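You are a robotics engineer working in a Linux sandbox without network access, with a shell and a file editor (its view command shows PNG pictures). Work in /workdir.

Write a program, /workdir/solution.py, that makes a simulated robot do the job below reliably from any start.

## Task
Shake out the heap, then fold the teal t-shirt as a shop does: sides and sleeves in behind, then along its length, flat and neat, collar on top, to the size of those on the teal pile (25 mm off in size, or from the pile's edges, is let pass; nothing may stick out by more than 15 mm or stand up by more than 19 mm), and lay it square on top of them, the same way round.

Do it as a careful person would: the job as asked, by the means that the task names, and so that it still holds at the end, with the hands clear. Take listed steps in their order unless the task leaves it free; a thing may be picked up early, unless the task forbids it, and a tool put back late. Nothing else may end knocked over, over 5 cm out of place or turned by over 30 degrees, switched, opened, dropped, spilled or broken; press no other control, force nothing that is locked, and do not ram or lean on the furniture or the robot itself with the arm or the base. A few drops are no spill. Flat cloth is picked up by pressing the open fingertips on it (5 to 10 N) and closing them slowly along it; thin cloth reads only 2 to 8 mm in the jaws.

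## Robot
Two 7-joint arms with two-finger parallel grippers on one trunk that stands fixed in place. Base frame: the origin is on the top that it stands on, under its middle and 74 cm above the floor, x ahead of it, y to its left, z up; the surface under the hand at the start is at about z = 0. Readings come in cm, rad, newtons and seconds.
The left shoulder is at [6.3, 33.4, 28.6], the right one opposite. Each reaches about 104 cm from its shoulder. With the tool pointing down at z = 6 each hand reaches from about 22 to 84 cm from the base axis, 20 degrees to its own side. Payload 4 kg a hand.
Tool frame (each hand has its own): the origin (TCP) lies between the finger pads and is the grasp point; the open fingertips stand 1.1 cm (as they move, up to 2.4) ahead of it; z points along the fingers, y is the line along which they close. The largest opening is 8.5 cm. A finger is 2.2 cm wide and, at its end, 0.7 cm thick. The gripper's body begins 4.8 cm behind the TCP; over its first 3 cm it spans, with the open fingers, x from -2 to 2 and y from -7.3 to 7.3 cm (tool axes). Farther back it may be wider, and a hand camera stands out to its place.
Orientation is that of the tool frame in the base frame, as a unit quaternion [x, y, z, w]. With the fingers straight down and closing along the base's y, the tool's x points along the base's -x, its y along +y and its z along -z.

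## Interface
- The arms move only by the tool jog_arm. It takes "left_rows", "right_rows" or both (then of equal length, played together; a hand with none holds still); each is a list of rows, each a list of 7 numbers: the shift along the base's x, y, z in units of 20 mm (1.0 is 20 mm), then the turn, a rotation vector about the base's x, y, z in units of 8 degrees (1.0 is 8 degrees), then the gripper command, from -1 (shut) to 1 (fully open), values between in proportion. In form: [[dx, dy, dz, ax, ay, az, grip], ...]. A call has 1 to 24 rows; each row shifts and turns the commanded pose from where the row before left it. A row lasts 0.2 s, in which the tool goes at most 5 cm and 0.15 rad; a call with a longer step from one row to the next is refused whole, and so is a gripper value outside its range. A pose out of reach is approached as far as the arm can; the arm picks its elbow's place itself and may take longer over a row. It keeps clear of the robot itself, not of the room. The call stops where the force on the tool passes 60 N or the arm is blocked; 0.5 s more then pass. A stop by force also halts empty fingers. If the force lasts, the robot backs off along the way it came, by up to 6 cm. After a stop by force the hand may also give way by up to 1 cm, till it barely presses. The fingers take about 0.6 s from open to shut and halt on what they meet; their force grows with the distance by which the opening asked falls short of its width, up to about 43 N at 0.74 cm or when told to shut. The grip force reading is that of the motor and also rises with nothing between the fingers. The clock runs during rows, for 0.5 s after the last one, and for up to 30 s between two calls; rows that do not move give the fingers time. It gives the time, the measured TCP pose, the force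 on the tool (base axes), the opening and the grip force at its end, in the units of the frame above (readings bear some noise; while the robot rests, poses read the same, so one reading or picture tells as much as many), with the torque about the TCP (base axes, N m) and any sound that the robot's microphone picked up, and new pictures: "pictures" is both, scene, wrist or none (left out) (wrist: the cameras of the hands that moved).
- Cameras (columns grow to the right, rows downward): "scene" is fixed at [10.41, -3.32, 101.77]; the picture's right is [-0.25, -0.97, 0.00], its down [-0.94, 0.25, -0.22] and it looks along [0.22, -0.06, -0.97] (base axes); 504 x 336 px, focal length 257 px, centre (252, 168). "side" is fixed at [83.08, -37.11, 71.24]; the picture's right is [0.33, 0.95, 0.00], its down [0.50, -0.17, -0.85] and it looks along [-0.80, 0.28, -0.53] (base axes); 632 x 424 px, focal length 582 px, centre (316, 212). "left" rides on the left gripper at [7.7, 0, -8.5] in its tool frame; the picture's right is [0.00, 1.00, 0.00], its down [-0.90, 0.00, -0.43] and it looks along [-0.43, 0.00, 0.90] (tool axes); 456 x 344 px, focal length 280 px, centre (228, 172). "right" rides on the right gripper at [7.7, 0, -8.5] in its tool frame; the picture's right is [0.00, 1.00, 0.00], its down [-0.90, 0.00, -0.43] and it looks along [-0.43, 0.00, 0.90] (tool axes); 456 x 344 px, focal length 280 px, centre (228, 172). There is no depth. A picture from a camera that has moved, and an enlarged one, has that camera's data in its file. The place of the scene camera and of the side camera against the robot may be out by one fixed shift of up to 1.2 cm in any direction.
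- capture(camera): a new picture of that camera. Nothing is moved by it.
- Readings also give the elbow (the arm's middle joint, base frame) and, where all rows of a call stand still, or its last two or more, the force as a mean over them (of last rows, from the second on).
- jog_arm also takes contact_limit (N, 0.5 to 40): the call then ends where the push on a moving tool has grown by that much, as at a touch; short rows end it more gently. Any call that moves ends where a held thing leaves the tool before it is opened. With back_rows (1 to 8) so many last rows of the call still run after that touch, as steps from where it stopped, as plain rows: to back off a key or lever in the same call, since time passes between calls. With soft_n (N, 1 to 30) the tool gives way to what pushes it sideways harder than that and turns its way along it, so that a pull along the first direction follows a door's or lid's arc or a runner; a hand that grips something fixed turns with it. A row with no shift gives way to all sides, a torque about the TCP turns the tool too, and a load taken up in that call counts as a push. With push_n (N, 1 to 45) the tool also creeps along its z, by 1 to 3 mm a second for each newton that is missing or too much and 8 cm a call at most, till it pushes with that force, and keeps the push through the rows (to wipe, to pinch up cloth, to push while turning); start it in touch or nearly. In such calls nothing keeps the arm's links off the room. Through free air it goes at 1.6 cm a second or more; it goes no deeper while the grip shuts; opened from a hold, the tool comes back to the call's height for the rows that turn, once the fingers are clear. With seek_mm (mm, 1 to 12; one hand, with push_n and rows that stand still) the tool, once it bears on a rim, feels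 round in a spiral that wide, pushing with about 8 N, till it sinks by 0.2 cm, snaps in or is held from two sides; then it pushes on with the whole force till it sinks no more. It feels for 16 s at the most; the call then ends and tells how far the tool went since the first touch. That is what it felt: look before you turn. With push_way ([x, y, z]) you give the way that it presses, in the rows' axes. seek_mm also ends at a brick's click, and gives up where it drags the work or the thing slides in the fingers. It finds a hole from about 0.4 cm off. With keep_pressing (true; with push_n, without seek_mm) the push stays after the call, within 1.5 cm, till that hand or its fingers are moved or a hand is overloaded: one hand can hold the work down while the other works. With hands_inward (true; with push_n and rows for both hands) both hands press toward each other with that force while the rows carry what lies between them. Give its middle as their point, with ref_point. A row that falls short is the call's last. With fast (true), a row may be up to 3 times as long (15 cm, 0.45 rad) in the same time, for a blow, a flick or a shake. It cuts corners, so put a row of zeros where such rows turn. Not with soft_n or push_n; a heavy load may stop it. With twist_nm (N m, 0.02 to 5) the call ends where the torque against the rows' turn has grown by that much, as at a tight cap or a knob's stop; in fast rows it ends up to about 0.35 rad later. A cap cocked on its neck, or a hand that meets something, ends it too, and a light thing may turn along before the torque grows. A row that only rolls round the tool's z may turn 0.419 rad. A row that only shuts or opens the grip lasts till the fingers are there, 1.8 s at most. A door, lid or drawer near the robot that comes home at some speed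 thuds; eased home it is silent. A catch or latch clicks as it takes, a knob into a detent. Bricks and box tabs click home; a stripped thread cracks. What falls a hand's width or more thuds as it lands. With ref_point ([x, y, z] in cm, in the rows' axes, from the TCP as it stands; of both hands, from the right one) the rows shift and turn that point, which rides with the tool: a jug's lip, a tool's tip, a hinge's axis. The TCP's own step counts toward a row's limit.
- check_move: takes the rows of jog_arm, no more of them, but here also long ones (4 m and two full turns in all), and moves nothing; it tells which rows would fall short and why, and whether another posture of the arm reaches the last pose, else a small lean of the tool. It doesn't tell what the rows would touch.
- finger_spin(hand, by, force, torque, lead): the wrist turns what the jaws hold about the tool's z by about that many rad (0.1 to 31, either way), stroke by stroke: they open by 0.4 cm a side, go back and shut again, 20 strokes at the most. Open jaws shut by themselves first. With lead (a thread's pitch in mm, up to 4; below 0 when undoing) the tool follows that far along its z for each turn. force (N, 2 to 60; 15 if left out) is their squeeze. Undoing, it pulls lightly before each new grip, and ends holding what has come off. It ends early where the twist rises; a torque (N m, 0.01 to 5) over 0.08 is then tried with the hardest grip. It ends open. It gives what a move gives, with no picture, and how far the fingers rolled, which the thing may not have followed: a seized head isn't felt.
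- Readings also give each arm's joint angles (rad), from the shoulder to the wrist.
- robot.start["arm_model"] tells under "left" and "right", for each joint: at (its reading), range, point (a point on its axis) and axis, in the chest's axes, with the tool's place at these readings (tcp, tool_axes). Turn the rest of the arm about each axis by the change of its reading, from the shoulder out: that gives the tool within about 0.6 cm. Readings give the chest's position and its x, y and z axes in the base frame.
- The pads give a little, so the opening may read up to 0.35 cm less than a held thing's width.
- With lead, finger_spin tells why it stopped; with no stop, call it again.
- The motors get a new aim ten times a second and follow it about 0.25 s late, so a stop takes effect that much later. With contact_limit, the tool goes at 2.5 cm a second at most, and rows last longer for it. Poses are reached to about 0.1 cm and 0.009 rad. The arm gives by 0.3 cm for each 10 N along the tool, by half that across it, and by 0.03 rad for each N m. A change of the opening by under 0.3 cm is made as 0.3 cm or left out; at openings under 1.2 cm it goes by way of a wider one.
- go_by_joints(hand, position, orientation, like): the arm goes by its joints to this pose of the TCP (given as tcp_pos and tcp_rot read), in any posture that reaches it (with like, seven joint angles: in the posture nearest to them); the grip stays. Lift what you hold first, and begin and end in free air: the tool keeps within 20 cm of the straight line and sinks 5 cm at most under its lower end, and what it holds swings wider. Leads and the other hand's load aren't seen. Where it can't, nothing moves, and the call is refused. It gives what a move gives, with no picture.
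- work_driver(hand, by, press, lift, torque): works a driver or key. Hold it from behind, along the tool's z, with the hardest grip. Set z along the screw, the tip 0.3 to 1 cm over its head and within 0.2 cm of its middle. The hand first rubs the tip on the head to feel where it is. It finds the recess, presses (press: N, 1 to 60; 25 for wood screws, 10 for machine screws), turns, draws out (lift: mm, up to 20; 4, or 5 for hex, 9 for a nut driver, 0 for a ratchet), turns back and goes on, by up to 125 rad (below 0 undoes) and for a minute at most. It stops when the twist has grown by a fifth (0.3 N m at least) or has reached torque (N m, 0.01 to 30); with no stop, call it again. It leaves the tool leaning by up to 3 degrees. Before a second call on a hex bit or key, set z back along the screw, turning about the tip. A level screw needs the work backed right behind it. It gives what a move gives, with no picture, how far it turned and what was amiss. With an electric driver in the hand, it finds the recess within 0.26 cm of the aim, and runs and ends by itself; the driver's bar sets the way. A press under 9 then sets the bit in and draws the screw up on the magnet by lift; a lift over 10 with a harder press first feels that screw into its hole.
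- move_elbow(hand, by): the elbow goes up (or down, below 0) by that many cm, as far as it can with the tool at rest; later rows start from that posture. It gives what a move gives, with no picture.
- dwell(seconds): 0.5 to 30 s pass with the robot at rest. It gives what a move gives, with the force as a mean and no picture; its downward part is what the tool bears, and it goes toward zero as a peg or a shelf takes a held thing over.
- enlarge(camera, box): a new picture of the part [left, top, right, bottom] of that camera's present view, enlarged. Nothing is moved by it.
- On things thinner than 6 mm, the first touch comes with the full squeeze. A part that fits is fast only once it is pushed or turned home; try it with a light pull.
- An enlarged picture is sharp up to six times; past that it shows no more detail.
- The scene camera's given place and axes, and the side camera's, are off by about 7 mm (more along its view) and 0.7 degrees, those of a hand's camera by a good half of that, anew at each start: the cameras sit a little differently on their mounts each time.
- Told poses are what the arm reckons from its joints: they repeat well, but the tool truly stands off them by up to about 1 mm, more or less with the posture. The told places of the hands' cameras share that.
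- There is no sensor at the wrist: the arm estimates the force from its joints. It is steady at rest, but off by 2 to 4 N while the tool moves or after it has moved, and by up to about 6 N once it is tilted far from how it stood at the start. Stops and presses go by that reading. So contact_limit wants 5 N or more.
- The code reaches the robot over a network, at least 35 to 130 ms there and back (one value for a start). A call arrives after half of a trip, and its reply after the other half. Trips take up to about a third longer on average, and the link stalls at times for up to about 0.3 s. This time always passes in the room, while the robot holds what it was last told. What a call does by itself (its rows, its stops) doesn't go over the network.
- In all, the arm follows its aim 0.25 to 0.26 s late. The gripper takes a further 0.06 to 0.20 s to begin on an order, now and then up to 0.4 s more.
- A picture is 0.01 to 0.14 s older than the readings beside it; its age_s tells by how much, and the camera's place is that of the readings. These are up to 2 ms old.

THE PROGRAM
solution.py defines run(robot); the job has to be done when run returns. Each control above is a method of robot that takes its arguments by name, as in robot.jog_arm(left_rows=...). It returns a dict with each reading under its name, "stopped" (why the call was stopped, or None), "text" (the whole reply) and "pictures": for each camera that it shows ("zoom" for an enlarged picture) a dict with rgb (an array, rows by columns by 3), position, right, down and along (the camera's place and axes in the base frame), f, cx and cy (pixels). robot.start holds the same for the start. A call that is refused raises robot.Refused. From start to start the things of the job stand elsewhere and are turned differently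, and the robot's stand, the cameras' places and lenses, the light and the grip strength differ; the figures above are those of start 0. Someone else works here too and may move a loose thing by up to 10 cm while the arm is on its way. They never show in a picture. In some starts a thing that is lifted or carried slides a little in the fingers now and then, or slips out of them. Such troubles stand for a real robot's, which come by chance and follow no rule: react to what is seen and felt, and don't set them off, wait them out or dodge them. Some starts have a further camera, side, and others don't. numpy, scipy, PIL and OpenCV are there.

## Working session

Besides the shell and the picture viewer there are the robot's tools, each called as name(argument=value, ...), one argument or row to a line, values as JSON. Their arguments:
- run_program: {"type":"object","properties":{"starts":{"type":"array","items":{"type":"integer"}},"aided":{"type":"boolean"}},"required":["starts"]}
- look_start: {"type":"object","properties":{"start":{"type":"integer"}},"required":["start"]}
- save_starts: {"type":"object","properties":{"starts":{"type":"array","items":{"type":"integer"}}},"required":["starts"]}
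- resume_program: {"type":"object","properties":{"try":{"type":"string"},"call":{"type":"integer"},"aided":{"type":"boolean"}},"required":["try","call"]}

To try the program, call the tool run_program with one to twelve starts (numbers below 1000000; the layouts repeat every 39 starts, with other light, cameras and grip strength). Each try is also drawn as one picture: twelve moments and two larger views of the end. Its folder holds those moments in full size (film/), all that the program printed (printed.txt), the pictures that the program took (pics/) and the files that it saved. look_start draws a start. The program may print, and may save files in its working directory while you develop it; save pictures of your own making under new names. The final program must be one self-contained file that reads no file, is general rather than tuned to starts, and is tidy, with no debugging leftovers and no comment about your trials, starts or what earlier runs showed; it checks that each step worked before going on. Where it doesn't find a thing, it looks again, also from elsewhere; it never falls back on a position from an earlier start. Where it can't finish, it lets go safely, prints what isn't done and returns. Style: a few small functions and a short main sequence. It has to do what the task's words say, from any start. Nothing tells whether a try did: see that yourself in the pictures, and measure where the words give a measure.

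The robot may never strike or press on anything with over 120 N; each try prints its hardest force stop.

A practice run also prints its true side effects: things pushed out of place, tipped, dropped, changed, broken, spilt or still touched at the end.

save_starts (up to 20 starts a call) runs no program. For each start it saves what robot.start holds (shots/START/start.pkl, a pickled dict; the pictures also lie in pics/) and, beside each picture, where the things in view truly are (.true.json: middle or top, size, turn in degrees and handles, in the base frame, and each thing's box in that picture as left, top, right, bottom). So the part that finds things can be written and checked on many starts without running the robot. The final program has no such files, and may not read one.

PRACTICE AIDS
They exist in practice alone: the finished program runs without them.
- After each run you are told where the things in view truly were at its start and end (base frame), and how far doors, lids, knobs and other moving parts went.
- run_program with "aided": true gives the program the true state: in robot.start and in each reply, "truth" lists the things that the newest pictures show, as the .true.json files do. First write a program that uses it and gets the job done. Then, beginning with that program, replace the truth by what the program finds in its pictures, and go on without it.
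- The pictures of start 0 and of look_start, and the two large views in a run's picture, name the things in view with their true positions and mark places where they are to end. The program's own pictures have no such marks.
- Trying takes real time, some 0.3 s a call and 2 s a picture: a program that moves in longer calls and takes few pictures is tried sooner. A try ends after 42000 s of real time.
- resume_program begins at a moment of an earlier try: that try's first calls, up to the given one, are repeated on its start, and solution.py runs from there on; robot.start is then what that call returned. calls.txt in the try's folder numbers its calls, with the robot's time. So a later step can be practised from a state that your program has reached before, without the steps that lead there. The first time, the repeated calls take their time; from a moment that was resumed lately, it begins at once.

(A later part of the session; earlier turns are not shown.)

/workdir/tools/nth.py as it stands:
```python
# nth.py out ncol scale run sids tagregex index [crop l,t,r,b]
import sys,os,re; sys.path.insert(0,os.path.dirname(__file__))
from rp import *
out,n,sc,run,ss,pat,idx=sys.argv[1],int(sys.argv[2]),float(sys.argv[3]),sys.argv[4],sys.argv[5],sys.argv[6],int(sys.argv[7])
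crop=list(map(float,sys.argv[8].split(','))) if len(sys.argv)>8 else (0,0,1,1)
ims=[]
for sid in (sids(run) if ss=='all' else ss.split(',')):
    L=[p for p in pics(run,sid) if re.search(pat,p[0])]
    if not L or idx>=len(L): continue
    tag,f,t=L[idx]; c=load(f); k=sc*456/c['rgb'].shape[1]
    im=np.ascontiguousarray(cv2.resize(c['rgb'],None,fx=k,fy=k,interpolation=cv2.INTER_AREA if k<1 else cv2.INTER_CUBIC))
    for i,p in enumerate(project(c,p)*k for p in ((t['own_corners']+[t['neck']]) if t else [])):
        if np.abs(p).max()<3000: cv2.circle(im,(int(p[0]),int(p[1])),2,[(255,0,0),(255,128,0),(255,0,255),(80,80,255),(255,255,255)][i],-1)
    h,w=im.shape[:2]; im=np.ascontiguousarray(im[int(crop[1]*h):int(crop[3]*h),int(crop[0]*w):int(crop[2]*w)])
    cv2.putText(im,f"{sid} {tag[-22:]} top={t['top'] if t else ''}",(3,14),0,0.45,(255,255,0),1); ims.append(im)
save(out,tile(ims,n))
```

```bash
cd /workdir; for d in runs/019_start*; do echo "== $d"; grep -E "^## (tip|diagonal)|^start|TROUBLE" $d/log.txt | cut -c1-200 | grep -v "^start"; done; python tools/rp.py view/diag.png 5 0.7 raw 19 all '^lay_diagonal'
```

```text
== runs/019_start41
## tip first=[39.4, -3.7, 23.9] tip=[39.8, -3.4, 23.8] length=74.91
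## diagonal neck=[42.2, -43.3, 0.0] heading=135.13 score=0.82 yellow=9.0 off=[-13.1, 4.9, 0.0]
TROUBLE a hand does not get to its place
== runs/019_start42
## tip first=[39.3, -3.5, 23.2] tip=[40.7, -2.3, 23.5] length=75.32
## diagonal neck=[41.8, -43.3, 0.0] heading=135.43 score=0.72 yellow=24.3 off=[-13.8, 4.9, 0.0]
TROUBLE a hand does not get to its place
== runs/019_start49
## tip first=[38.8, -3.1, 24.2] tip=[38.9, -3.1, 24.0] length=75.22
## diagonal neck=[40.1, -64.2, 0.0] heading=133.71 score=0.76 yellow=10.89 off=[-11.5, 3.5, 0.0]
TROUBLE the shirt does not lie front up
## tip first=[48.4, -10.7, 26.6] tip=[51.1, -6.6, 26.5] length=72.32
## diagonal neck=[30.0, -53.9, 0.0] heading=125.2 score=0.65 yellow=0.0 off=[-12.1, 17.4, 0.0]
TROUBLE the shirt does not lie flat
== runs/019_start50
## tip first=[44.9, -7.8, 27.9] tip=[51.5, 0.3, 27.6] length=71.66
## diagonal neck=[41.0, -57.5, 0.0] heading=132.87 score=0.73 yellow=36.63 off=[-11.8, 7.6, 0.0]
== runs/019_start53
## tip first=[39.3, -3.7, 23.1] tip=[42.3, -1.1, 23.5] length=75.18
## diagonal neck=[42.7, -58.3, 0.0] heading=135.06 score=0.67 yellow=15.03 off=[-12.6, 4.2, 0.0]
== runs/019_start57
## tip first=[37.1, -1.8, 22.7] tip=[38.4, -0.8, 23.1] length=75.92
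## diagonal neck=[43.2, -59.9, 0.0] heading=136.02 score=0.79 yellow=8.55 off=[-12.9, 5.1, 0.0]
== runs/019_start58
## tip first=[44.1, -7.5, 23.3] tip=[43.2, -8.7, 22.9] length=75.54
## diagonal neck=[46.4, -40.3, 0.0] heading=143.53 score=0.77 yellow=44.28 off=[-15.3, 2.6, 0.0]
TROUBLE the shirt does not lie front up
## tip first=[48.0, -10.7, 24.3] tip=[48.8, -9.6, 24.2] length=74.55
## diagonal neck=[21.3, -37.0, 0.0] heading=120.29 score=0.77 yellow=0.0 off=[-14.7, 16.9, 0.0]
TROUBLE the fingers do not get hold of the cloth
== runs/019_start61
## tip first=[39.9, -3.9, 24.3] tip=[39.1, -4.4, 24.5] length=74.57
## diagonal neck=[39.3, -60.0, 0.0] heading=134.65 score=0.73 yellow=25.2 off=[-12.9, 6.4, 0.0]
== runs/019_start65
## tip first=[43.0, -6.7, 21.6] tip=[42.5, -6.8, 22.0] length=76.43
## diagonal neck=[40.8, -42.9, 0.0] heading=132.31 score=0.72 yellow=31.77 off=[-11.3, 6.4, 0.0]
== runs/019_start66
## tip first=[38.4, -2.8, 24.6] tip=[39.8, -1.7, 24.7] length=74.42
## diagonal neck=[38.7, -61.1, 0.0] heading=134.22 score=0.8 yellow=10.44 off=[-12.8, 5.6, 0.0]
TROUBLE a hand does not get to its place
== runs/019_start72
## tip first=[41.6, -5.3, 28.2] tip=[40.6, -6.5, 27.7] length=71.17
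## diagonal neck=[39.4, -52.7, 0.0] heading=134.08 score=0.78 yellow=31.59 off=[-13.1, 4.8, 0.0]
TROUBLE a hand does not get to its place
== runs/019_start74
## tip first=[40.1, -4.3, 23.9] tip=[39.3, -5.0, 23.8] length=75.0
## diagonal neck=[40.4, -55.4, 0.0] heading=133.66 score=0.78 yellow=11.7 off=[-13.4, 6.7, 0.0]
```

View /workdir/view/diag.png

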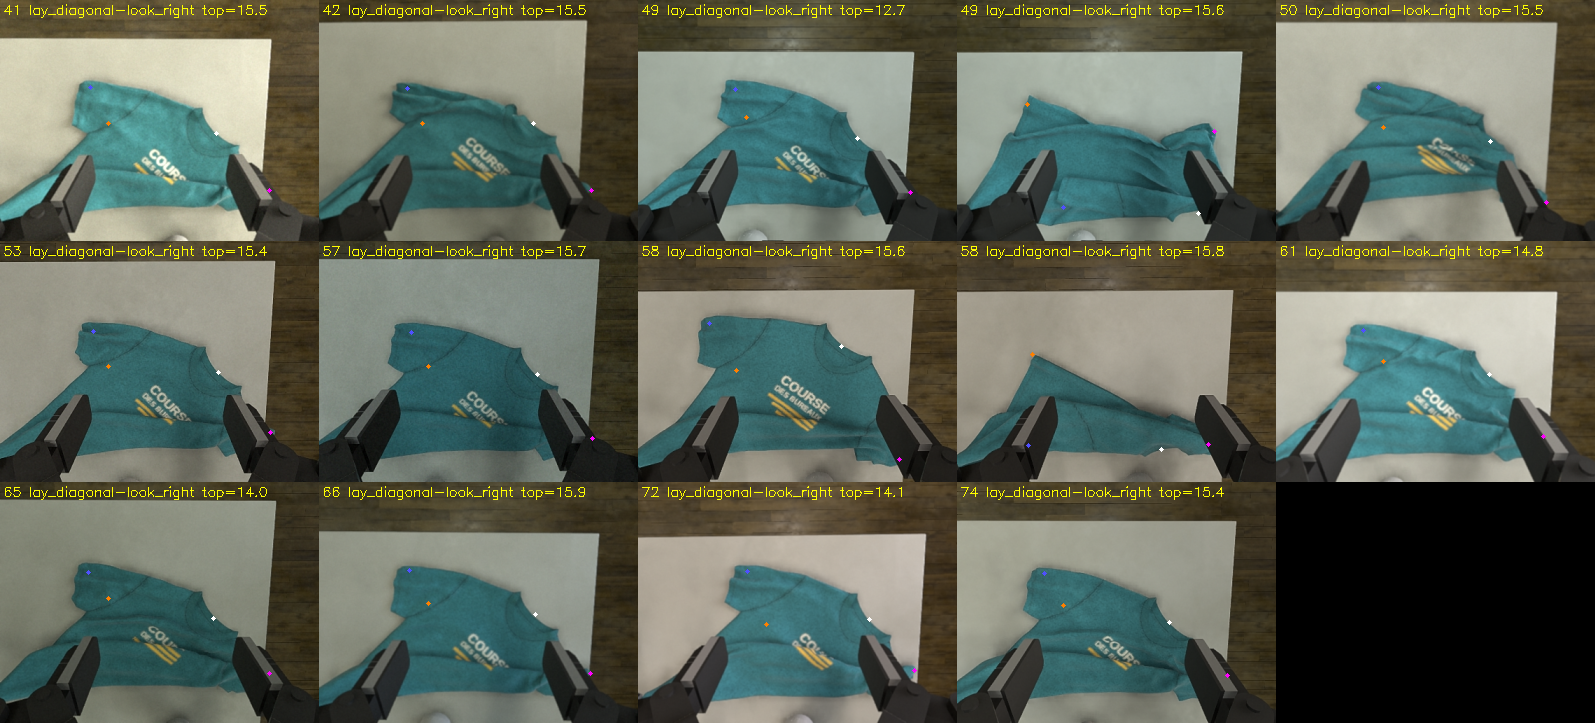

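```bash
cd /workdir; for d in runs/019_start*; do echo "== $d"; grep -E "^## (took|corners|packet|strip|measures|result|half)" $d/log.txt | cut -c1-260; done | head -150
```

```text
== runs/019_start41
## took widths=[853.0, 75.0] forces=[0.1, 10.9]
## took widths=[28.0, 28.0] forces=[24.8, 23.2]
## took widths=[35.0, 33.0] forces=[24.4, 24.7]
## took widths=[25.0, 35.0] forces=[22.0, 24.6]
## took widths=[40.0, 35.0] forces=[24.7, 24.9]
## half near=[-13.5, -12.7] edges=[[18.1, 34.7], [65.5, 22.0]]
## took widths=[25.0, 40.0] forces=[25.2, 20.1]
## strip box={middle=[26.9, -16.9, 0.0] heading=87.35 length=68.36 width=26.69} sides=[[-2.5, 23.0], [-1.9, 24.2], [13.7, 24.8], [-0.4, 25.1], [-0.1, 24.8]]
## corners edges=[[17.7, 16.1, 0.0], [37.6, 17.0, 0.0]]
## took widths=[47.0, 28.0] forces=[24.5, 24.9]
## packet box={middle=[35.5, -8.8, 0.0] heading=80.31 length=34.35 width=27.42}
## corners edges=[[49.2, 6.2, 0.0], [27.9, 9.5, 0.0]]
## took widths=[75.0, 65.0] forces=[20.5, 21.3]
== runs/019_start42
## took widths=[847.0, 55.0] forces=[0.0, 26.9]
## took widths=[29.0, 32.0] forces=[26.8, 27.0]
## took widths=[35.0, 32.0] forces=[27.3, 26.7]
## took widths=[29.0, 32.0] forces=[24.0, 26.6]
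## half near=[-13.7, -13.8] edges=[[18.0, 34.8], [65.0, 20.3]]
## took widths=[32.0, 35.0] forces=[16.3, 21.6]
## strip box={middle=[33.4, -18.9, 0.0] heading=90.62 length=68.22 width=27.39} sides=[[-0.5, 26.5], [-0.2, 26.8], [8.7, 26.7], [-0.0, 26.7], [-0.1, 25.8]]
## corners edges=[[21.9, 13.1, 0.0], [42.7, 15.2, 0.0]]
## took widths=[43.0, 23.0] forces=[26.9, 26.7]
## packet box={middle=[37.3, -7.6, 0.0] heading=85.43 length=36.59 width=29.73}
## corners edges=[[50.9, 9.6, 0.0], [26.6, 11.0, 0.0]]
## took widths=[55.0, 75.0] forces=[17.7, 23.4]
== runs/019_start49
## took widths=[847.0, 55.0] forces=[0.0, 19.0]
## took widths=[41.0, 31.0] forces=[24.6, 18.3]
## took widths=[41.0, 31.0] forces=[24.9, 25.2]
## took widths=[847.0, 29.0] forces=[0.0, 25.3]
## took widths=[29.0, 41.0] forces=[24.4, 24.6]
== runs/019_start50
## took widths=[847.0, 51.0] forces=[0.1, 23.5]
## took widths=[31.0, 24.0] forces=[35.2, 34.2]
## took widths=[31.0, 37.0] forces=[33.8, 23.7]
## took widths=[37.0, 37.0] forces=[24.9, 35.9]
## half near=[-13.5, -13.2] edges=[[18.0, 34.7], [64.9, 22.3]]
## took widths=[31.0, 37.0] forces=[31.3, 35.1]
## strip box={middle=[31.9, -34.1, 0.0] heading=90.87 length=67.85 width=26.29} sides=[[0.2, 26.0], [0.3, 26.1], [8.4, 25.8], [0.1, 25.0], [-0.1, 23.9]]
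## corners edges=[[21.0, -1.6, 0.0], [39.6, -0.4, 0.0]]
## took widths=[24.0, 31.0] forces=[32.4, 36.0]
## packet box={middle=[41.8, -17.3, 0.0] heading=84.05 length=35.36 width=27.43}
## corners edges=[[53.8, -1.3, 0.0], [33.2, 1.3, 0.0]]
## took widths=[75.0, 85.0] forces=[16.5, 36.1]
## measures collar=-0.27 fold=0.47 length=0.14 left_side=-0.15 right_side=-0.35 width=-1.1 turn=1.93 outline=0.63 height=5.1
## measures collar=-0.55 fold=0.47 length=0.42 left_side=0.15 right_side=0.25 width=-0.5 turn=0.11 outline=0.6 height=4.1
## measures collar=-0.59 fold=0.17 length=0.16 left_side=0.15 right_side=0.25 width=-0.2 turn=-0.24 outline=0.64 height=4.0
## measures collar=-0.57 fold=1.07 length=1.04 left_side=0.15 right_side=-0.05 width=-0.2 turn=-0.07 outline=0.75 height=4.3
## result amiss=height
== runs/019_start53
## took widths=[847.0, 54.0] forces=[0.1, 29.8]
## took widths=[27.0, 37.0] forces=[42.4, 42.5]
## took widths=[37.0, 24.0] forces=[42.2, 42.9]
## took widths=[31.0, 31.0] forces=[43.1, 42.7]
## half near=[-13.8, -15.1] edges=[[18.1, 35.5], [66.0, 20.8]]
## took widths=[24.0, 31.0] forces=[32.4, 42.6]
## strip box={middle=[32.1, -33.0, 0.0] heading=88.82 length=68.79 width=27.22} sides=[[-0.7, 26.1], [0.1, 26.5], [10.1, 26.7], [0.3, 26.5], [0.2, 25.7]]
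## corners edges=[[22.1, 0.5, 0.0], [42.6, 1.4, 0.0]]
## took widths=[24.0, 31.0] forces=[42.6, 43.1]
## packet box={middle=[39.9, -15.0, 0.0] heading=84.29 length=35.55 width=28.63}
## corners edges=[[52.6, 1.2, 0.0], [30.6, 3.1, 0.0]]
## took widths=[85.0, 85.0] forces=[20.0, 23.8]
## measures collar=-0.06 fold=1.35 length=0.81 left_side=0.85 right_side=0.35 width=0.9 turn=1.52 outline=0.38 height=4.3
## measures collar=-0.3 fold=1.05 length=0.75 left_side=1.15 right_side=0.95 width=1.5 turn=0.13 outline=0.54 height=3.7
## measures collar=-0.26 fold=1.05 length=0.71 left_side=1.15 right_side=0.95 width=1.5 turn=-0.8 outline=0.49 height=3.7
## measures collar=-0.25 fold=1.05 length=0.7 left_side=1.15 right_side=0.95 width=1.8 turn=-0.92 outline=0.37 height=3.2
## result amiss=
== runs/019_start57
## took widths=[849.0, 60.0] forces=[0.1, 28.5]
## took widths=[23.0, 28.0] forces=[44.3, 36.2]
## took widths=[28.0, 32.0] forces=[42.0, 40.9]
## took widths=[23.0, 32.0] forces=[39.9, 34.7]
## took widths=[37.0, 32.0] forces=[44.0, 34.8]
## half near=[-14.4, -15.0] edges=[[17.1, 34.1], [66.4, 22.1]]
## took widths=[21.0, 28.0] forces=[38.9, 37.4]
## strip box={middle=[32.9, -35.5, 0.0] heading=90.97 length=69.13 width=27.1} sides=[[-0.1, 26.9], [0.1, 26.8], [8.5, 26.8], [0.0, 26.2], [-0.0, 25.8]]
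## corners edges=[[21.2, -1.6, 0.0], [41.7, -0.7, 0.0]]
## took widths=[0.0, 21.0] forces=[17.1, 28.5]
## took widths=[21.0, 21.0] forces=[39.0, 28.7]
## packet box={middle=[40.3, -18.8, 0.0] heading=83.77 length=36.89 width=28.1}
## corners edges=[[52.5, -1.8, 0.0], [31.3, -0.5, 0.0]]
## took widths=[71.0, 64.0] forces=[14.3, 22.4]
## measures collar=-0.37 fold=1.95 length=1.72 left_side=1.9 right_side=2.6 width=3.3 turn=-3.47 outline=1.51 height=4.1
## measures collar=-0.73 fold=1.35 length=1.48 left_side=1.9 right_side=2.0 width=3.6 turn=-2.23 outline=1.56 height=3.8
## measures collar=-0.63 fold=1.65 length=1.68 left_side=2.2 right_side=2.0 width=3.6 turn=-2.23 outline=1.27 height=3.4
## measures collar=-0.73 fold=1.65 length=1.78 left_side=2.2 right_side=2.0 width=3.6 turn=-1.48 outline=1.64 height=3.3
## result amiss=width, outline
== runs/019_start58
## took widths=[850.0, 31.0] forces=[0.0, 41.8]
## took widths=[31.0, 27.0] forces=[41.9, 41.7]
## took widths=[35.0, 27.0] forces=[42.0, 41.4]
## took widths=[850.0, 43.0] forces=[0.1, 25.9]
## took widths=[31.0, 27.0] forces=[41.7, 41.8]
## took widths=[51.0, 27.0] forces=[26.7, 42.7]
## half near=[-14.4, -6.1] edges=[[31.5, 26.7], [55.1, 15.3]]
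## took widths=[27.0, 23.0] forces=[41.9, 31.2]
## strip box={middle=[31.1, -17.3, 0.0] heading=83.41 length=72.96 width=27.92} sides=[[-0.7, 25.7], [0.3, 26.2], [14.0, 27.0], [3.4, 31.4], [6.0, 16.2]]
## corners edges=[[22.1, 16.4, 0.0], [28.9, 13.0, 0.0]]
## took widths=[0.0, 0.0] forces=[31.9, 33.8]
## took widths=[0.0, 0.0] forces=[31.1, 34.3]
## took widths=[0.0, 0.0] forces=[30.5, 31.5]
== runs/019_start61
## took widths=[848.0, 68.0] forces=[0.1, 15.6]
## took widths=[29.0, 31.0] forces=[26.0, 25.8]
## took widths=[39.0, 31.0] forces=[25.6, 25.7]
## took widths=[31.0, 36.0] forces=[26.3, 26.1]
## half near=[-12.9, -16.8] edges=[[17.7, 32.7], [67.3, 18.4]]
## took widths=[23.0, 29.0] forces=[26.0, 18.3]
## strip box={middle=[25.6, -38.1, 0.0] heading=89.17 length=69.38 width=27.02} sides=[[-0.1, 26.4], [0.1, 26.5], [16.1, 26.4], [0.0, 26.2], [-0.1, 25.7]]
## corners edges=[[15.1, -3.1, 0.0], [35.6, -3.7, 0.0]]
## took widths=[31.0, 23.0] forces=[23.6, 26.0]
## packet box={middle=[38.1, -18.4, 0.0] heading=81.16 length=35.12 width=28.01}
## corners edges=[[51.3, -2.7, 0.0], [30.5, 0.1, 0.0]]
## took widths=[81.0, 83.0] forces=[18.2, 17.7]
## measures collar=-1.55 fold=-0.85 length=0.1 left_side=2.18 right_side=-0.72 width=1.15 turn=2.94 outline=0.59 height=4.6
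## measures collar=-1.79 fold=-1.15 length=0.04 left_side=2.48 right_side=-0.72 width=1.15 turn=1.23 outline=0.51 height=3.2
## measures collar=-1.87 fold=-1.15 length=0.11 left_side=2.48 right_side=-0.42 width=1.45 turn=0.84 outline=0.42 height=2.9
## measures collar=-1.84 fold=-1.15 length=0.09 left_side=2.48 right_side=-0.42 width=1.45 turn=0.62 outline=0.57 height=2.9
## result amiss=left side
== runs/019_start65
## took widths=[851.0, 43.0] forces=[0.1, 31.0]
## took widths=[29.0, 36.0] forces=[30.5, 24.2]
## took widths=[32.0, 29.0] forces=[30.3, 30.7]
## took widths=[36.0, 36.0] forces=[30.6, 30.9]
## half near=[-13.6, -17.5] edges=[[18.8, 34.7], [66.6, 18.9]]
## took widths=[20.0, 32.0] forces=[30.7, 30.0]
## strip box={middle=[31.3, -19.3, 0.0] heading=88.68 length=68.51 width=26.39} sides=[[-0.1, 25.5], [0.3, 26.1], [10.2, 26.2], [0.4, 25.9], [0.4, 25.7]]
## corners edges=[[21.8, 14.9, 0.0], [42.1, 14.6, 0.0]]
## took widths=[23.0, 49.0] forces=[31.0, 30.8]
## packet box={middle=[38.9, -8.5, 0.0] heading=79.3 length=35.62 width=28.25}
## corners edges=[[52.8, 6.8, 0.0], [31.1, 10.3, 0.0]]
## took widths=[79.0, 68.0] forces=[23.7, 25.2]
## measures collar=-0.33 fold=1.05 length=0.78 left_side=2.2 right_side=-0.7 width=0.9 turn=2.29 outline=1.15 height=4.4
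## measures collar=-0.66 fold=1.05 length=1.11 left_side=2.5 right_side=-0.4 width=1.2 turn=1.33 outline=1.03 height=3.5
## measures collar=-0.82 fold=1.35 length=1.57 left_side=2.5 right_side=-0.1 width=1.8 turn=1.08 outline=1.07 height=3.5
## measures collar=-0.85 fold=0.45 length=0.7 left_side=2.5 right_side=-0.4 width=1.5 turn=1.12 outline=0.76 height=3.5
## result amiss=left side
== runs/019_start66
## took widths=[852.0, 68.0] forces=[0.2, 23.0]
## took widths=[24.0, 20.0] forces=[31.6, 30.4]
## took widths=[36.0, 32.0] forces=[29.2, 27.4]
## took widths=[20.0, 32.0] forces=[22.0, 27.6]
## took widths=[36.0, 32.0] forces=[31.1, 28.6]
## half near=[-12.5, -13.4] edges=[[16.4, 31.7], [65.4, 21.4]]
## took widths=[24.0, 32.0] forces=[31.6, 24.9]
## strip box={middle=[26.4, -35.4, 0.0] heading=90.0 length=67.8 width=27.0} sides=[[0.2, 26.3], [0.0, 26.5], [14.6, 26.6], [0.0, 26.4], [-0.1, 25.1]]
## corners edges=[[15.3, -1.9, 0.0], [35.2, -1.6, 0.0]]
## took widths=[20.0, 28.0] forces=[32.1, 32.0]
```

```bash
cd /workdir; python tools/nth.py view/a.png 4 0.9 19 all 'fold_second_side-overview' 0; python tools/nth.py view/b.png 4 1.2 19 all 'check_packet' 0 0.15,0.05,0.85,0.8
```

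```text
(no output)
```

View /workdir/view/b.png

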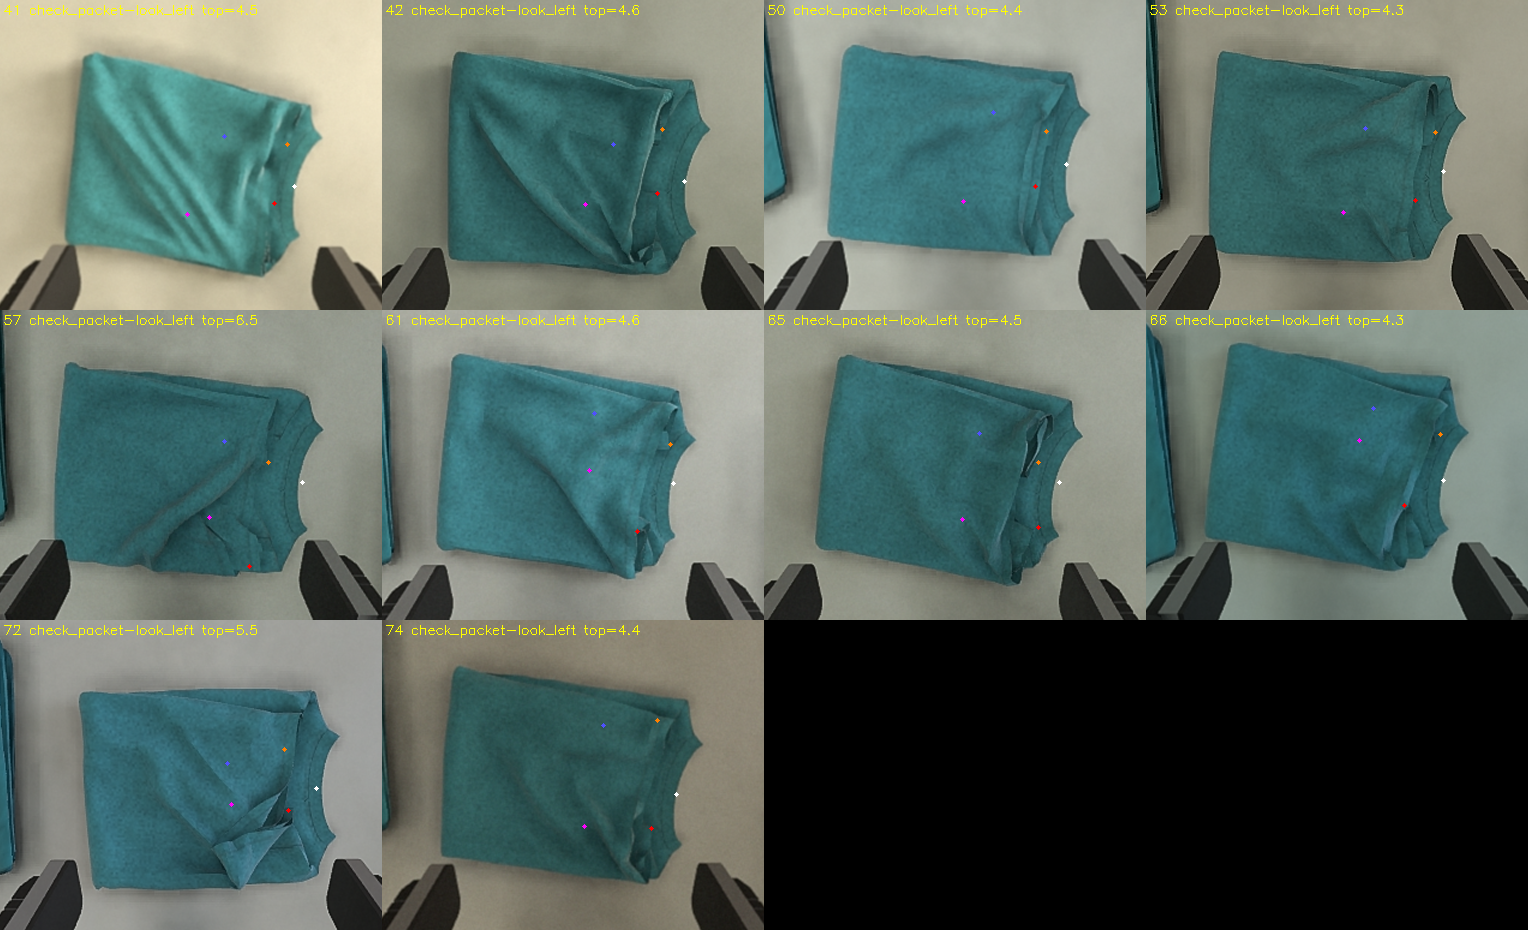

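```bash
cd /workdir; for s in 72 74; do echo "== $s"; grep -E "^## (took|corners|packet|strip|measures|result|half)" runs/019_start$s/log.txt | cut -c1-260; done; for s in 57 72; do awk '/## corners/{c++} c==1' runs/019_start$s/log.txt | cut -c1-250 | head -32; done
```

```text
== 72
## took widths=[852.0, 89.0] forces=[0.1, 18.8]
## took widths=[40.0, 36.0] forces=[22.8, 22.8]
## took widths=[29.0, 24.0] forces=[23.1, 22.7]
## took widths=[43.0, 36.0] forces=[23.2, 23.3]
## half near=[-13.0, -12.4] edges=[[16.3, 32.9], [65.2, 22.3]]
## took widths=[32.0, 12.0] forces=[23.0, 22.7]
## took widths=[32.0, 43.0] forces=[23.0, 17.4]
## strip box={middle=[26.6, -27.2, 0.0] heading=90.32 length=68.01 width=27.07} sides=[[-0.1, 26.6], [-0.1, 27.0], [16.2, 26.8], [0.4, 25.9], [-0.1, 25.1]]
## corners edges=[[15.3, 5.9, 0.0], [35.5, 7.1, 0.0]]
## took widths=[24.0, 24.0] forces=[23.1, 21.3]
## packet box={middle=[36.7, -12.9, 0.0] heading=91.15 length=36.24 width=28.75}
## corners edges=[[47.2, 5.3, 0.0], [25.5, 4.7, 0.0]]
## took widths=[84.0, 84.0] forces=[17.1, 22.0]
== 74
## took widths=[850.0, 56.0] forces=[0.1, 27.6]
## took widths=[24.0, 28.0] forces=[45.8, 43.2]
## took widths=[35.0, 24.0] forces=[44.2, 44.9]
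## took widths=[38.0, 35.0] forces=[29.5, 44.5]
## half near=[-13.3, -15.2] edges=[[18.6, 35.6], [67.0, 21.4]]
## took widths=[24.0, 28.0] forces=[40.7, 45.1]
## strip box={middle=[26.4, -33.2, 0.0] heading=90.0 length=69.3 width=26.4} sides=[[-0.1, 26.3], [0.4, 26.2], [11.7, 25.9], [0.2, 25.5], [-0.2, 25.1]]
## corners edges=[[16.0, 0.8, 0.0], [35.9, 1.5, 0.0]]
## took widths=[28.0, 24.0] forces=[18.1, 44.3]
## packet box={middle=[38.9, -14.9, 0.0] heading=81.74 length=35.58 width=26.93}
## corners edges=[[51.0, 1.3, 0.0], [31.2, 3.4, 0.0]]
## took widths=[73.0, 77.0] forces=[38.5, 37.1]
## measures collar=-0.1 fold=0.57 length=0.07 left_side=-0.38 right_side=-0.58 width=-1.56 turn=5.82 outline=0.61 height=4.8
## measures collar=-0.33 fold=1.47 length=1.19 left_side=-0.08 right_side=0.02 width=-0.66 turn=5.66 outline=0.67 height=3.8
## measures collar=-0.3 fold=1.17 length=0.86 left_side=-0.08 right_side=0.02 width=-0.66 turn=4.7 outline=0.77 height=3.7
## measures collar=-0.37 fold=0.87 length=0.64 left_side=-0.08 right_side=-0.28 width=-0.66 turn=4.34 outline=0.62 height=3.5
## result amiss=
## corners edges=[[21.2, -1.6, 0.0], [41.7, -0.7, 0.0]]
101 fold_length/take_corners/scoop/move t=254.2 real=3336 | [21.21, -2.43, 15.45] F[0.8, 0.0, -1.5] w8.51/0.1 | [41.8, -1.53, 15.5] F[-0.9, 0.5, -1.7] w0.0/35.7 
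102 fold_length/take_corners/scoop/take/pinch/move t=256.4 real=3338 | [21.34, -2.46, 9.28] F[-1.7, -0.2, 0.3] w4.05/0.2 | [41.67, -1.47, 9.17] F[0.3, 0.7, -0.7] w4.0/0.1 
103 fold_length/take_corners/scoop/take/pinch/move t=257.7 real=3347 | [21.23, -2.43, 3.09] F[0.4, -0.3, 0.0] w4.05/0.1 | [41.72, -1.54, 3.12] F[-1.0, 0.9, -2.3] w4.0/0.0 
104 fold_length/take_corners/scoop/take/pinch t=259.2 real=3379 | [21.29, -4.47, 2.8] F[0.0, 2.5, 4.2] w0.0/17.1 | [41.96, -3.44, 2.94] F[1.9, 3.0, 4.2] w0.21/28.5 
## took widths=[0.0, 21.0] forces=[17.1, 28.5]
105 fold_length/take_corners/scoop/take/set_grip t=261.2 real=3425 | [21.29, -4.45, 2.81] F[0.8, 0.3, 0.2] w5.04/0.1 | [42.0, -3.48, 2.91] F[1.7, 2.6, 5.3] w0.21/28.7 
106 fold_length/take_corners/scoop/take/move t=262.1 real=3449 | [21.24, -4.45, 7.7] F[0.0, -0.8, -1.8] w5.04/0.0 | [42.0, -3.48, 2.91] F[1.9, 2.8, 5.4] w0.21/28.7 
107 fold_length/take_corners/scoop/take/pinch/move t=262.9 real=3468 | [21.42, -2.99, 9.13] F[-2.0, -0.3, -0.6] w5.04/0.0 | [42.0, -3.48, 2.91] F[1.8, 2.9, 5.3] w0.21/28.2 
108 fold_length/take_corners/scoop/take/pinch/move t=264.2 real=3497 | [21.15, -2.93, 3.07] F[0.2, -0.6, -0.3] w5.04/0.1 | [42.01, -3.48, 2.91] F[1.8, 2.6, 5.4] w0.21/29.1 
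109 fold_length/take_corners/scoop/take/pinch t=265.9 real=3536 | [21.23, -5.42, 2.76] F[0.5, 3.0, 4.5] w0.21/39.0 | [42.0, -3.48, 2.91] F[1.8, 2.8, 5.4] w0.21/28.7 
## took widths=[21.0, 21.0] forces=[39.0, 28.7]
110 fold_length/move t=268.5 real=3588 | [32.25, 14.37, 31.64] F[2.0, -1.3, -1.6] w0.16/38.9 | [53.46, 14.04, 31.42] F[-1.1, -0.9, -1.6] w0.21/27.8 
111 fold_length/move t=271.9 real=3658 | [30.04, -12.36, 20.97] F[1.6, 0.9, -1.8] w0.16/38.6 | [51.71, -14.26, 20.94] F[-0.5, -1.1, -3.1] w0.21/28.2 
112 PIC fold_length_right [[28.9, -14.5, 15.9], [46.0, -10.6, 17.3], [34.9, -21.2, 3.3], [45.5, -24.3, 1.2]] neck [39.6, -36.2, 0.2] open 0.32 top 19.3 box [[51.4, -37.0, 1.1], [54.9, 0.9, 1.5], [28.2, 3.5, 1.7], [26.4, -34.2, 0.7]]
## collar neck=[40.1, -35.3, 0.0] heading=83.53 score=0.88 yellow=0.0
113 fold_length/move t=275.1 real=3734 | [28.61, -30.16, 4.76] F[1.0, 1.3, -0.9] w0.16/39.1 | [49.56, -32.88, 4.7] F[-4.2, -3.3, -1.5] w0.21/27.4 
114 fold_length/lay_edge/set_grip t=277.0 real=3771 | [28.51, -30.22, 4.77] F[0.8, 0.9, 0.0] w3.96/0.0 | [49.56, -32.88, 4.7] F[-4.2, -3.4, -1.6] w4.0/0.1 
115 fold_length/lay_edge/move t=278.9 real=3796 | [27.95, -34.63, 10.89] F[-0.8, 0.2, -0.4] w4.0/0.1 | [49.03, -37.86, 10.68] F[-2.5, -0.2, -2.8] w4.0/0.1 
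116 check_packet/move t=281.3 real=3798 | [38.02, -20.09, 24.01] F[0.1, -0.2, -1.8] w8.51/0.0 | [45.93, -48.04, 23.95] F[-0.6, -0.1, -1.3] w8.49/0.0 
117 check_packet/look/move t=282.6 real=3799 | [38.78, -19.89, 39.44] F[-0.5, -0.5, -0.9] w8.51/0.2 | [45.93, -48.04, 23.95] F[-0.7, -0.1, -1.2] w8.49/0.0 
118 PIC check_packet-look_left [[27.1, -28.4, 1.2], [42.5, -31.0, 0.8], [34.7, -22.3, 2.5], [45.5, -24.5, 1.1]] neck [39.6, -36.2, 0.2] open 0.3 top 6.5 box [[51.6, -37.0, 0.3], [55.4, -3.1, 1.3], [28.0, 0.1, 0.8], [25.7, -33.8, 1.4]]
## packet box={middle=[40.3, -18.8, 0.0] heading=83.77 length=36.89 width=28.1}
119 lay_on_pile/measure_pile/look/move t=285.2 real=3802 | [46.89, 20.8, 47.57] F[-0.1, -0.5, -0.8] w8.51/0.0 | [45.93, -48.04, 23.96] F[-0.6, 0.2, -1.1] w8.49/0.2 
120 PIC lay_on_pile-measure_pile_left [[27.1, -28.4, 1.2], [42.5, -31.0, 0.8], [34.7, -22.3, 2.5], [45.5, -24.5, 1.1]] neck [39.6, -36.2, 0.2] open 0.3 top 6.5 box [[51.6, -37.0, 0.3], [55.4, -3.1, 1.3], [28.0, 0.1, 0.8], [25.7, -33.8, 1.4]]
121 lay_on_pile/measure_pile/survey/look/move t=287.4 real=3804 | [41.72, 20.67, 39.19] F[1.1, 0.3, -0.1] w8.51/0.0 | [45.93, -48.04, 23.96] F[-0.7, -0.2, -1.1] w8.49/0.0 
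122 PIC lay_on_pile-measure_pile_left [[27.1, -28.4, 1.2], [42.5, -31.0, 0.8], [34.7, -22.3, 2.5], [45.5, -24.5, 1.1]] neck [39.6, -36.2, 0.2] open 0.3 top 6.5 box [[51.6, -37.0, 0.3], [55.4, -3.1, 1.3], [28.0, 0.1, 0.8], [25.7, -33.8, 1.4]]
123 lay_on_pile/measure_pile/survey/look/move t=289.3 real=3806 | [51.89, 20.6, 40.04] F[2.1, 0.1, -0.1] w8.51/0.1 | [45.94, -48.04, 23.95] F[0.1, 0.3, -0.9] w8.49/0.0 
124 PIC lay_on_pile-measure_pile_left [[27.1, -28.4, 1.2], [42.5, -31.0, 0.8], [34.7, -22.3, 2.5], [45.5, -24.5, 1.1]] neck [39.6, -36.2, 0.2] open 0.3 top 6.5 box [[51.6, -37.0, 0.3], [55.4, -3.1, 1.3], [28.0, 0.1, 0.8], [25.7, -33.8, 1.4]]
## pile pile={middle=[49.6, 20.7, 0.0] heading=-0.0 length=35.1 width=28.2 top=3.61 hem_y=-2.3 level=3.3 print=[8.7, 1.0, -3.6] far=72.6}
## true [([48.9, 20.0, 2.9], 90.0), ([47.2, 20.8, 0.9], 87.0)]
125 lay_on_pile/move t=292.3 real=3809 | [54.27, -1.72, 24.18] F[-0.3, 0.1, -1.4] w8.51/0.0 | [45.94, -48.04, 23.95] F[-0.1, 0.4, -1.9] w8.49/0.1 
## corners edges=[[15.3, 5.9, 0.0], [35.5, 7.1, 0.0]]
105 fold_length/take_corners/scoop/move t=269.1 real=3841 | [15.21, 5.17, 15.45] F[-2.1, 1.6, -2.4] w8.52/0.0 | [35.45, 6.27, 15.4] F[1.2, 1.0, 0.3] w0.0/17.8 
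106 fold_length/take_corners/scoop/take/pinch/move t=271.4 real=3843 | [15.29, 5.14, 9.22] F[-2.8, 1.1, -1.3] w4.04/0.1 | [35.51, 6.36, 9.23] F[0.8, -1.1, 0.5] w4.0/0.0 
107 fold_length/take_corners/scoop/take/pinch/move t=272.6 real=3851 | [15.55, 5.19, 3.13] F[-2.8, 0.2, 0.1] w4.04/0.2 | [35.4, 6.21, 3.18] F[-0.6, -1.4, 0.0] w4.0/0.2 
108 fold_length/take_corners/scoop/take/pinch t=274.1 real=3881 | [15.64, 3.17, 2.79] F[-3.0, 4.2, 8.3] w0.68/2.7 | [35.59, 4.35, 2.92] F[0.1, 1.0, 5.2] w0.24/20.9 
109 fold_length/take_corners/scoop/take/pinch/squeeze t=276.3 real=3927 | [15.7, 3.08, 2.98] F[-1.5, -0.3, 2.7] w0.24/23.1 | [35.59, 4.35, 2.92] F[0.1, 0.9, 5.2] w0.24/21.3 
## took widths=[24.0, 24.0] forces=[23.1, 21.3]
110 fold_length/move t=279.1 real=3978 | [32.56, 22.92, 31.41] F[-1.2, -1.5, -1.5] w0.24/22.8 | [53.27, 22.03, 31.29] F[-0.4, -3.3, -1.1] w0.24/22.0 
111 fold_length/move t=281.7 real=4026 | [30.66, -3.82, 20.8] F[-2.6, 1.9, -0.5] w0.24/23.2 | [51.62, -5.71, 20.91] F[1.3, 0.2, -0.1] w0.24/21.8 
112 PIC fold_length_right [[40.3, -3.9, 17.0], [47.7, -7.3, 18.8], [36.1, -12.5, 3.0], [41.3, -13.3, 1.5]] neck [35.6, -26.4, 0.2] open 0.31 top 20.0 box [[49.1, -26.2, 1.8], [54.8, 9.8, 2.1], [27.7, 11.8, 1.7], [23.5, -24.4, 0.8]]
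## collar neck=[35.2, -25.5, 0.0] heading=82.55 score=0.91 yellow=0.0
113 fold_length/move t=284.5 real=4081 | [24.71, -19.09, 4.86] F[-2.7, 0.9, -0.3] w0.24/22.7 | [44.77, -23.41, 4.63] F[-0.2, -1.3, 0.6] w0.24/21.3 
114 fold_length/lay_edge/set_grip t=285.7 real=4101 | [24.72, -19.05, 4.87] F[-2.7, 0.7, -0.4] w4.04/0.1 | [44.77, -23.42, 4.62] F[-0.1, -1.5, 0.4] w4.08/0.0 
115 fold_length/lay_edge/move t=287.7 real=4133 | [23.99, -24.06, 10.89] F[-2.6, -1.3, -1.0] w4.04/0.1 | [44.02, -28.33, 10.79] F[-1.1, -0.7, -0.8] w4.04/0.0 
116 check_packet/move t=289.6 real=4161 | [37.96, -10.23, 23.94] F[-1.9, 1.1, 0.3] w8.52/0.0 | [46.04, -48.11, 23.93] F[1.1, -1.9, -0.1] w8.52/0.0 
117 check_packet/look/move t=291.0 real=4162 | [35.65, -10.24, 39.6] F[-2.1, 0.0, -2.8] w8.52/0.1 | [46.03, -48.06, 23.88] F[1.0, -2.0, 0.1] w8.52/0.0 
118 PIC check_packet-look_left [[34.2, -24.1, 2.2], [42.9, -23.7, 0.5], [35.1, -15.8, 2.7], [40.9, -15.3, 1.4]] neck [37.2, -28.8, 0.2] open 0.28 top 5.5 box [[24.1, -28.5, 1.1], [49.7, -27.3, 0.8], [50.1, 5.2, 2.6], [22.1, 4.4, 0.8]]
## packet box={middle=[36.7, -12.9, 0.0] heading=91.15 length=36.24 width=28.75}
119 lay_on_pile/measure_pile/look/move t=293.6 real=4165 | [38.3, 29.28, 47.44] F[-2.0, 0.2, -0.8] w8.52/0.0 | [46.04, -48.06, 23.86] F[1.1, -1.8, -0.1] w8.52/0.0 
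120 PIC lay_on_pile-measure_pile_left [[34.2, -24.1, 2.2], [42.9, -23.7, 0.5], [35.1, -15.8, 2.7], [40.9, -15.3, 1.4]] neck [37.2, -28.8, 0.2] open 0.28 top 5.5 box [[24.1, -28.5, 1.1], [49.7, -27.3, 0.8], [50.1, 5.2, 2.6], [22.1, 4.4, 0.8]]
121 lay_on_pile/measure_pile/survey/look/move t=294.9 real=4166 | [33.11, 29.24, 39.28] F[-1.6, 0.6, -0.1] w8.52/0.0 | [46.04, -48.07, 23.87] F[1.1, -1.8, 0.0] w8.52/0.1 
122 PIC lay_on_pile-measure_pile_left [[34.2, -24.1, 2.2], [42.9, -23.7, 0.5], [35.1, -15.8, 2.7], [40.9, -15.3, 1.4]] neck [37.2, -28.8, 0.2] open 0.28 top 5.5 box [[24.1, -28.5, 1.1], [49.7, -27.3, 0.8], [50.1, 5.2, 2.6], [22.1, 4.4, 0.8]]
123 lay_on_pile/measure_pile/survey/look/move t=296.9 real=4168 | [43.47, 29.26, 40.05] F[-3.8, -0.9, -1.3] w8.52/0.1 | [46.04, -48.08, 23.87] F[0.2, -1.5, 1.1] w8.52/0.1 
124 PIC lay_on_pile-measure_pile_left [[34.2, -24.1, 2.2], [42.9, -23.7, 0.5], [35.1, -15.8, 2.7], [40.9, -15.3, 1.4]] neck [37.2, -28.8, 0.2] open 0.28 top 5.5 box [[24.1, -28.5, 1.1], [49.7, -27.3, 0.8], [50.1, 5.2, 2.6], [22.1, 4.4, 0.8]]
## pile pile={middle=[41.1, 29.2, 0.0] heading=0.0 length=35.4 width=28.5 top=3.84 hem_y=6.25 level=3.4 print=[8.7, 0.5, -4.1] far=63.3}
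## true [([40.5, 29.3, 2.9], 89.0), ([38.8, 30.3, 0.9], 86.0)]
125 lay_on_pile/move t=299.9 real=4171 | [48.4, 4.13, 24.05] F[-1.3, 0.0, 1.5] w8.52/0.1 | [46.04, -48.06, 23.88] F[0.2, -1.5, 1.1] w8.52/0.0 
```

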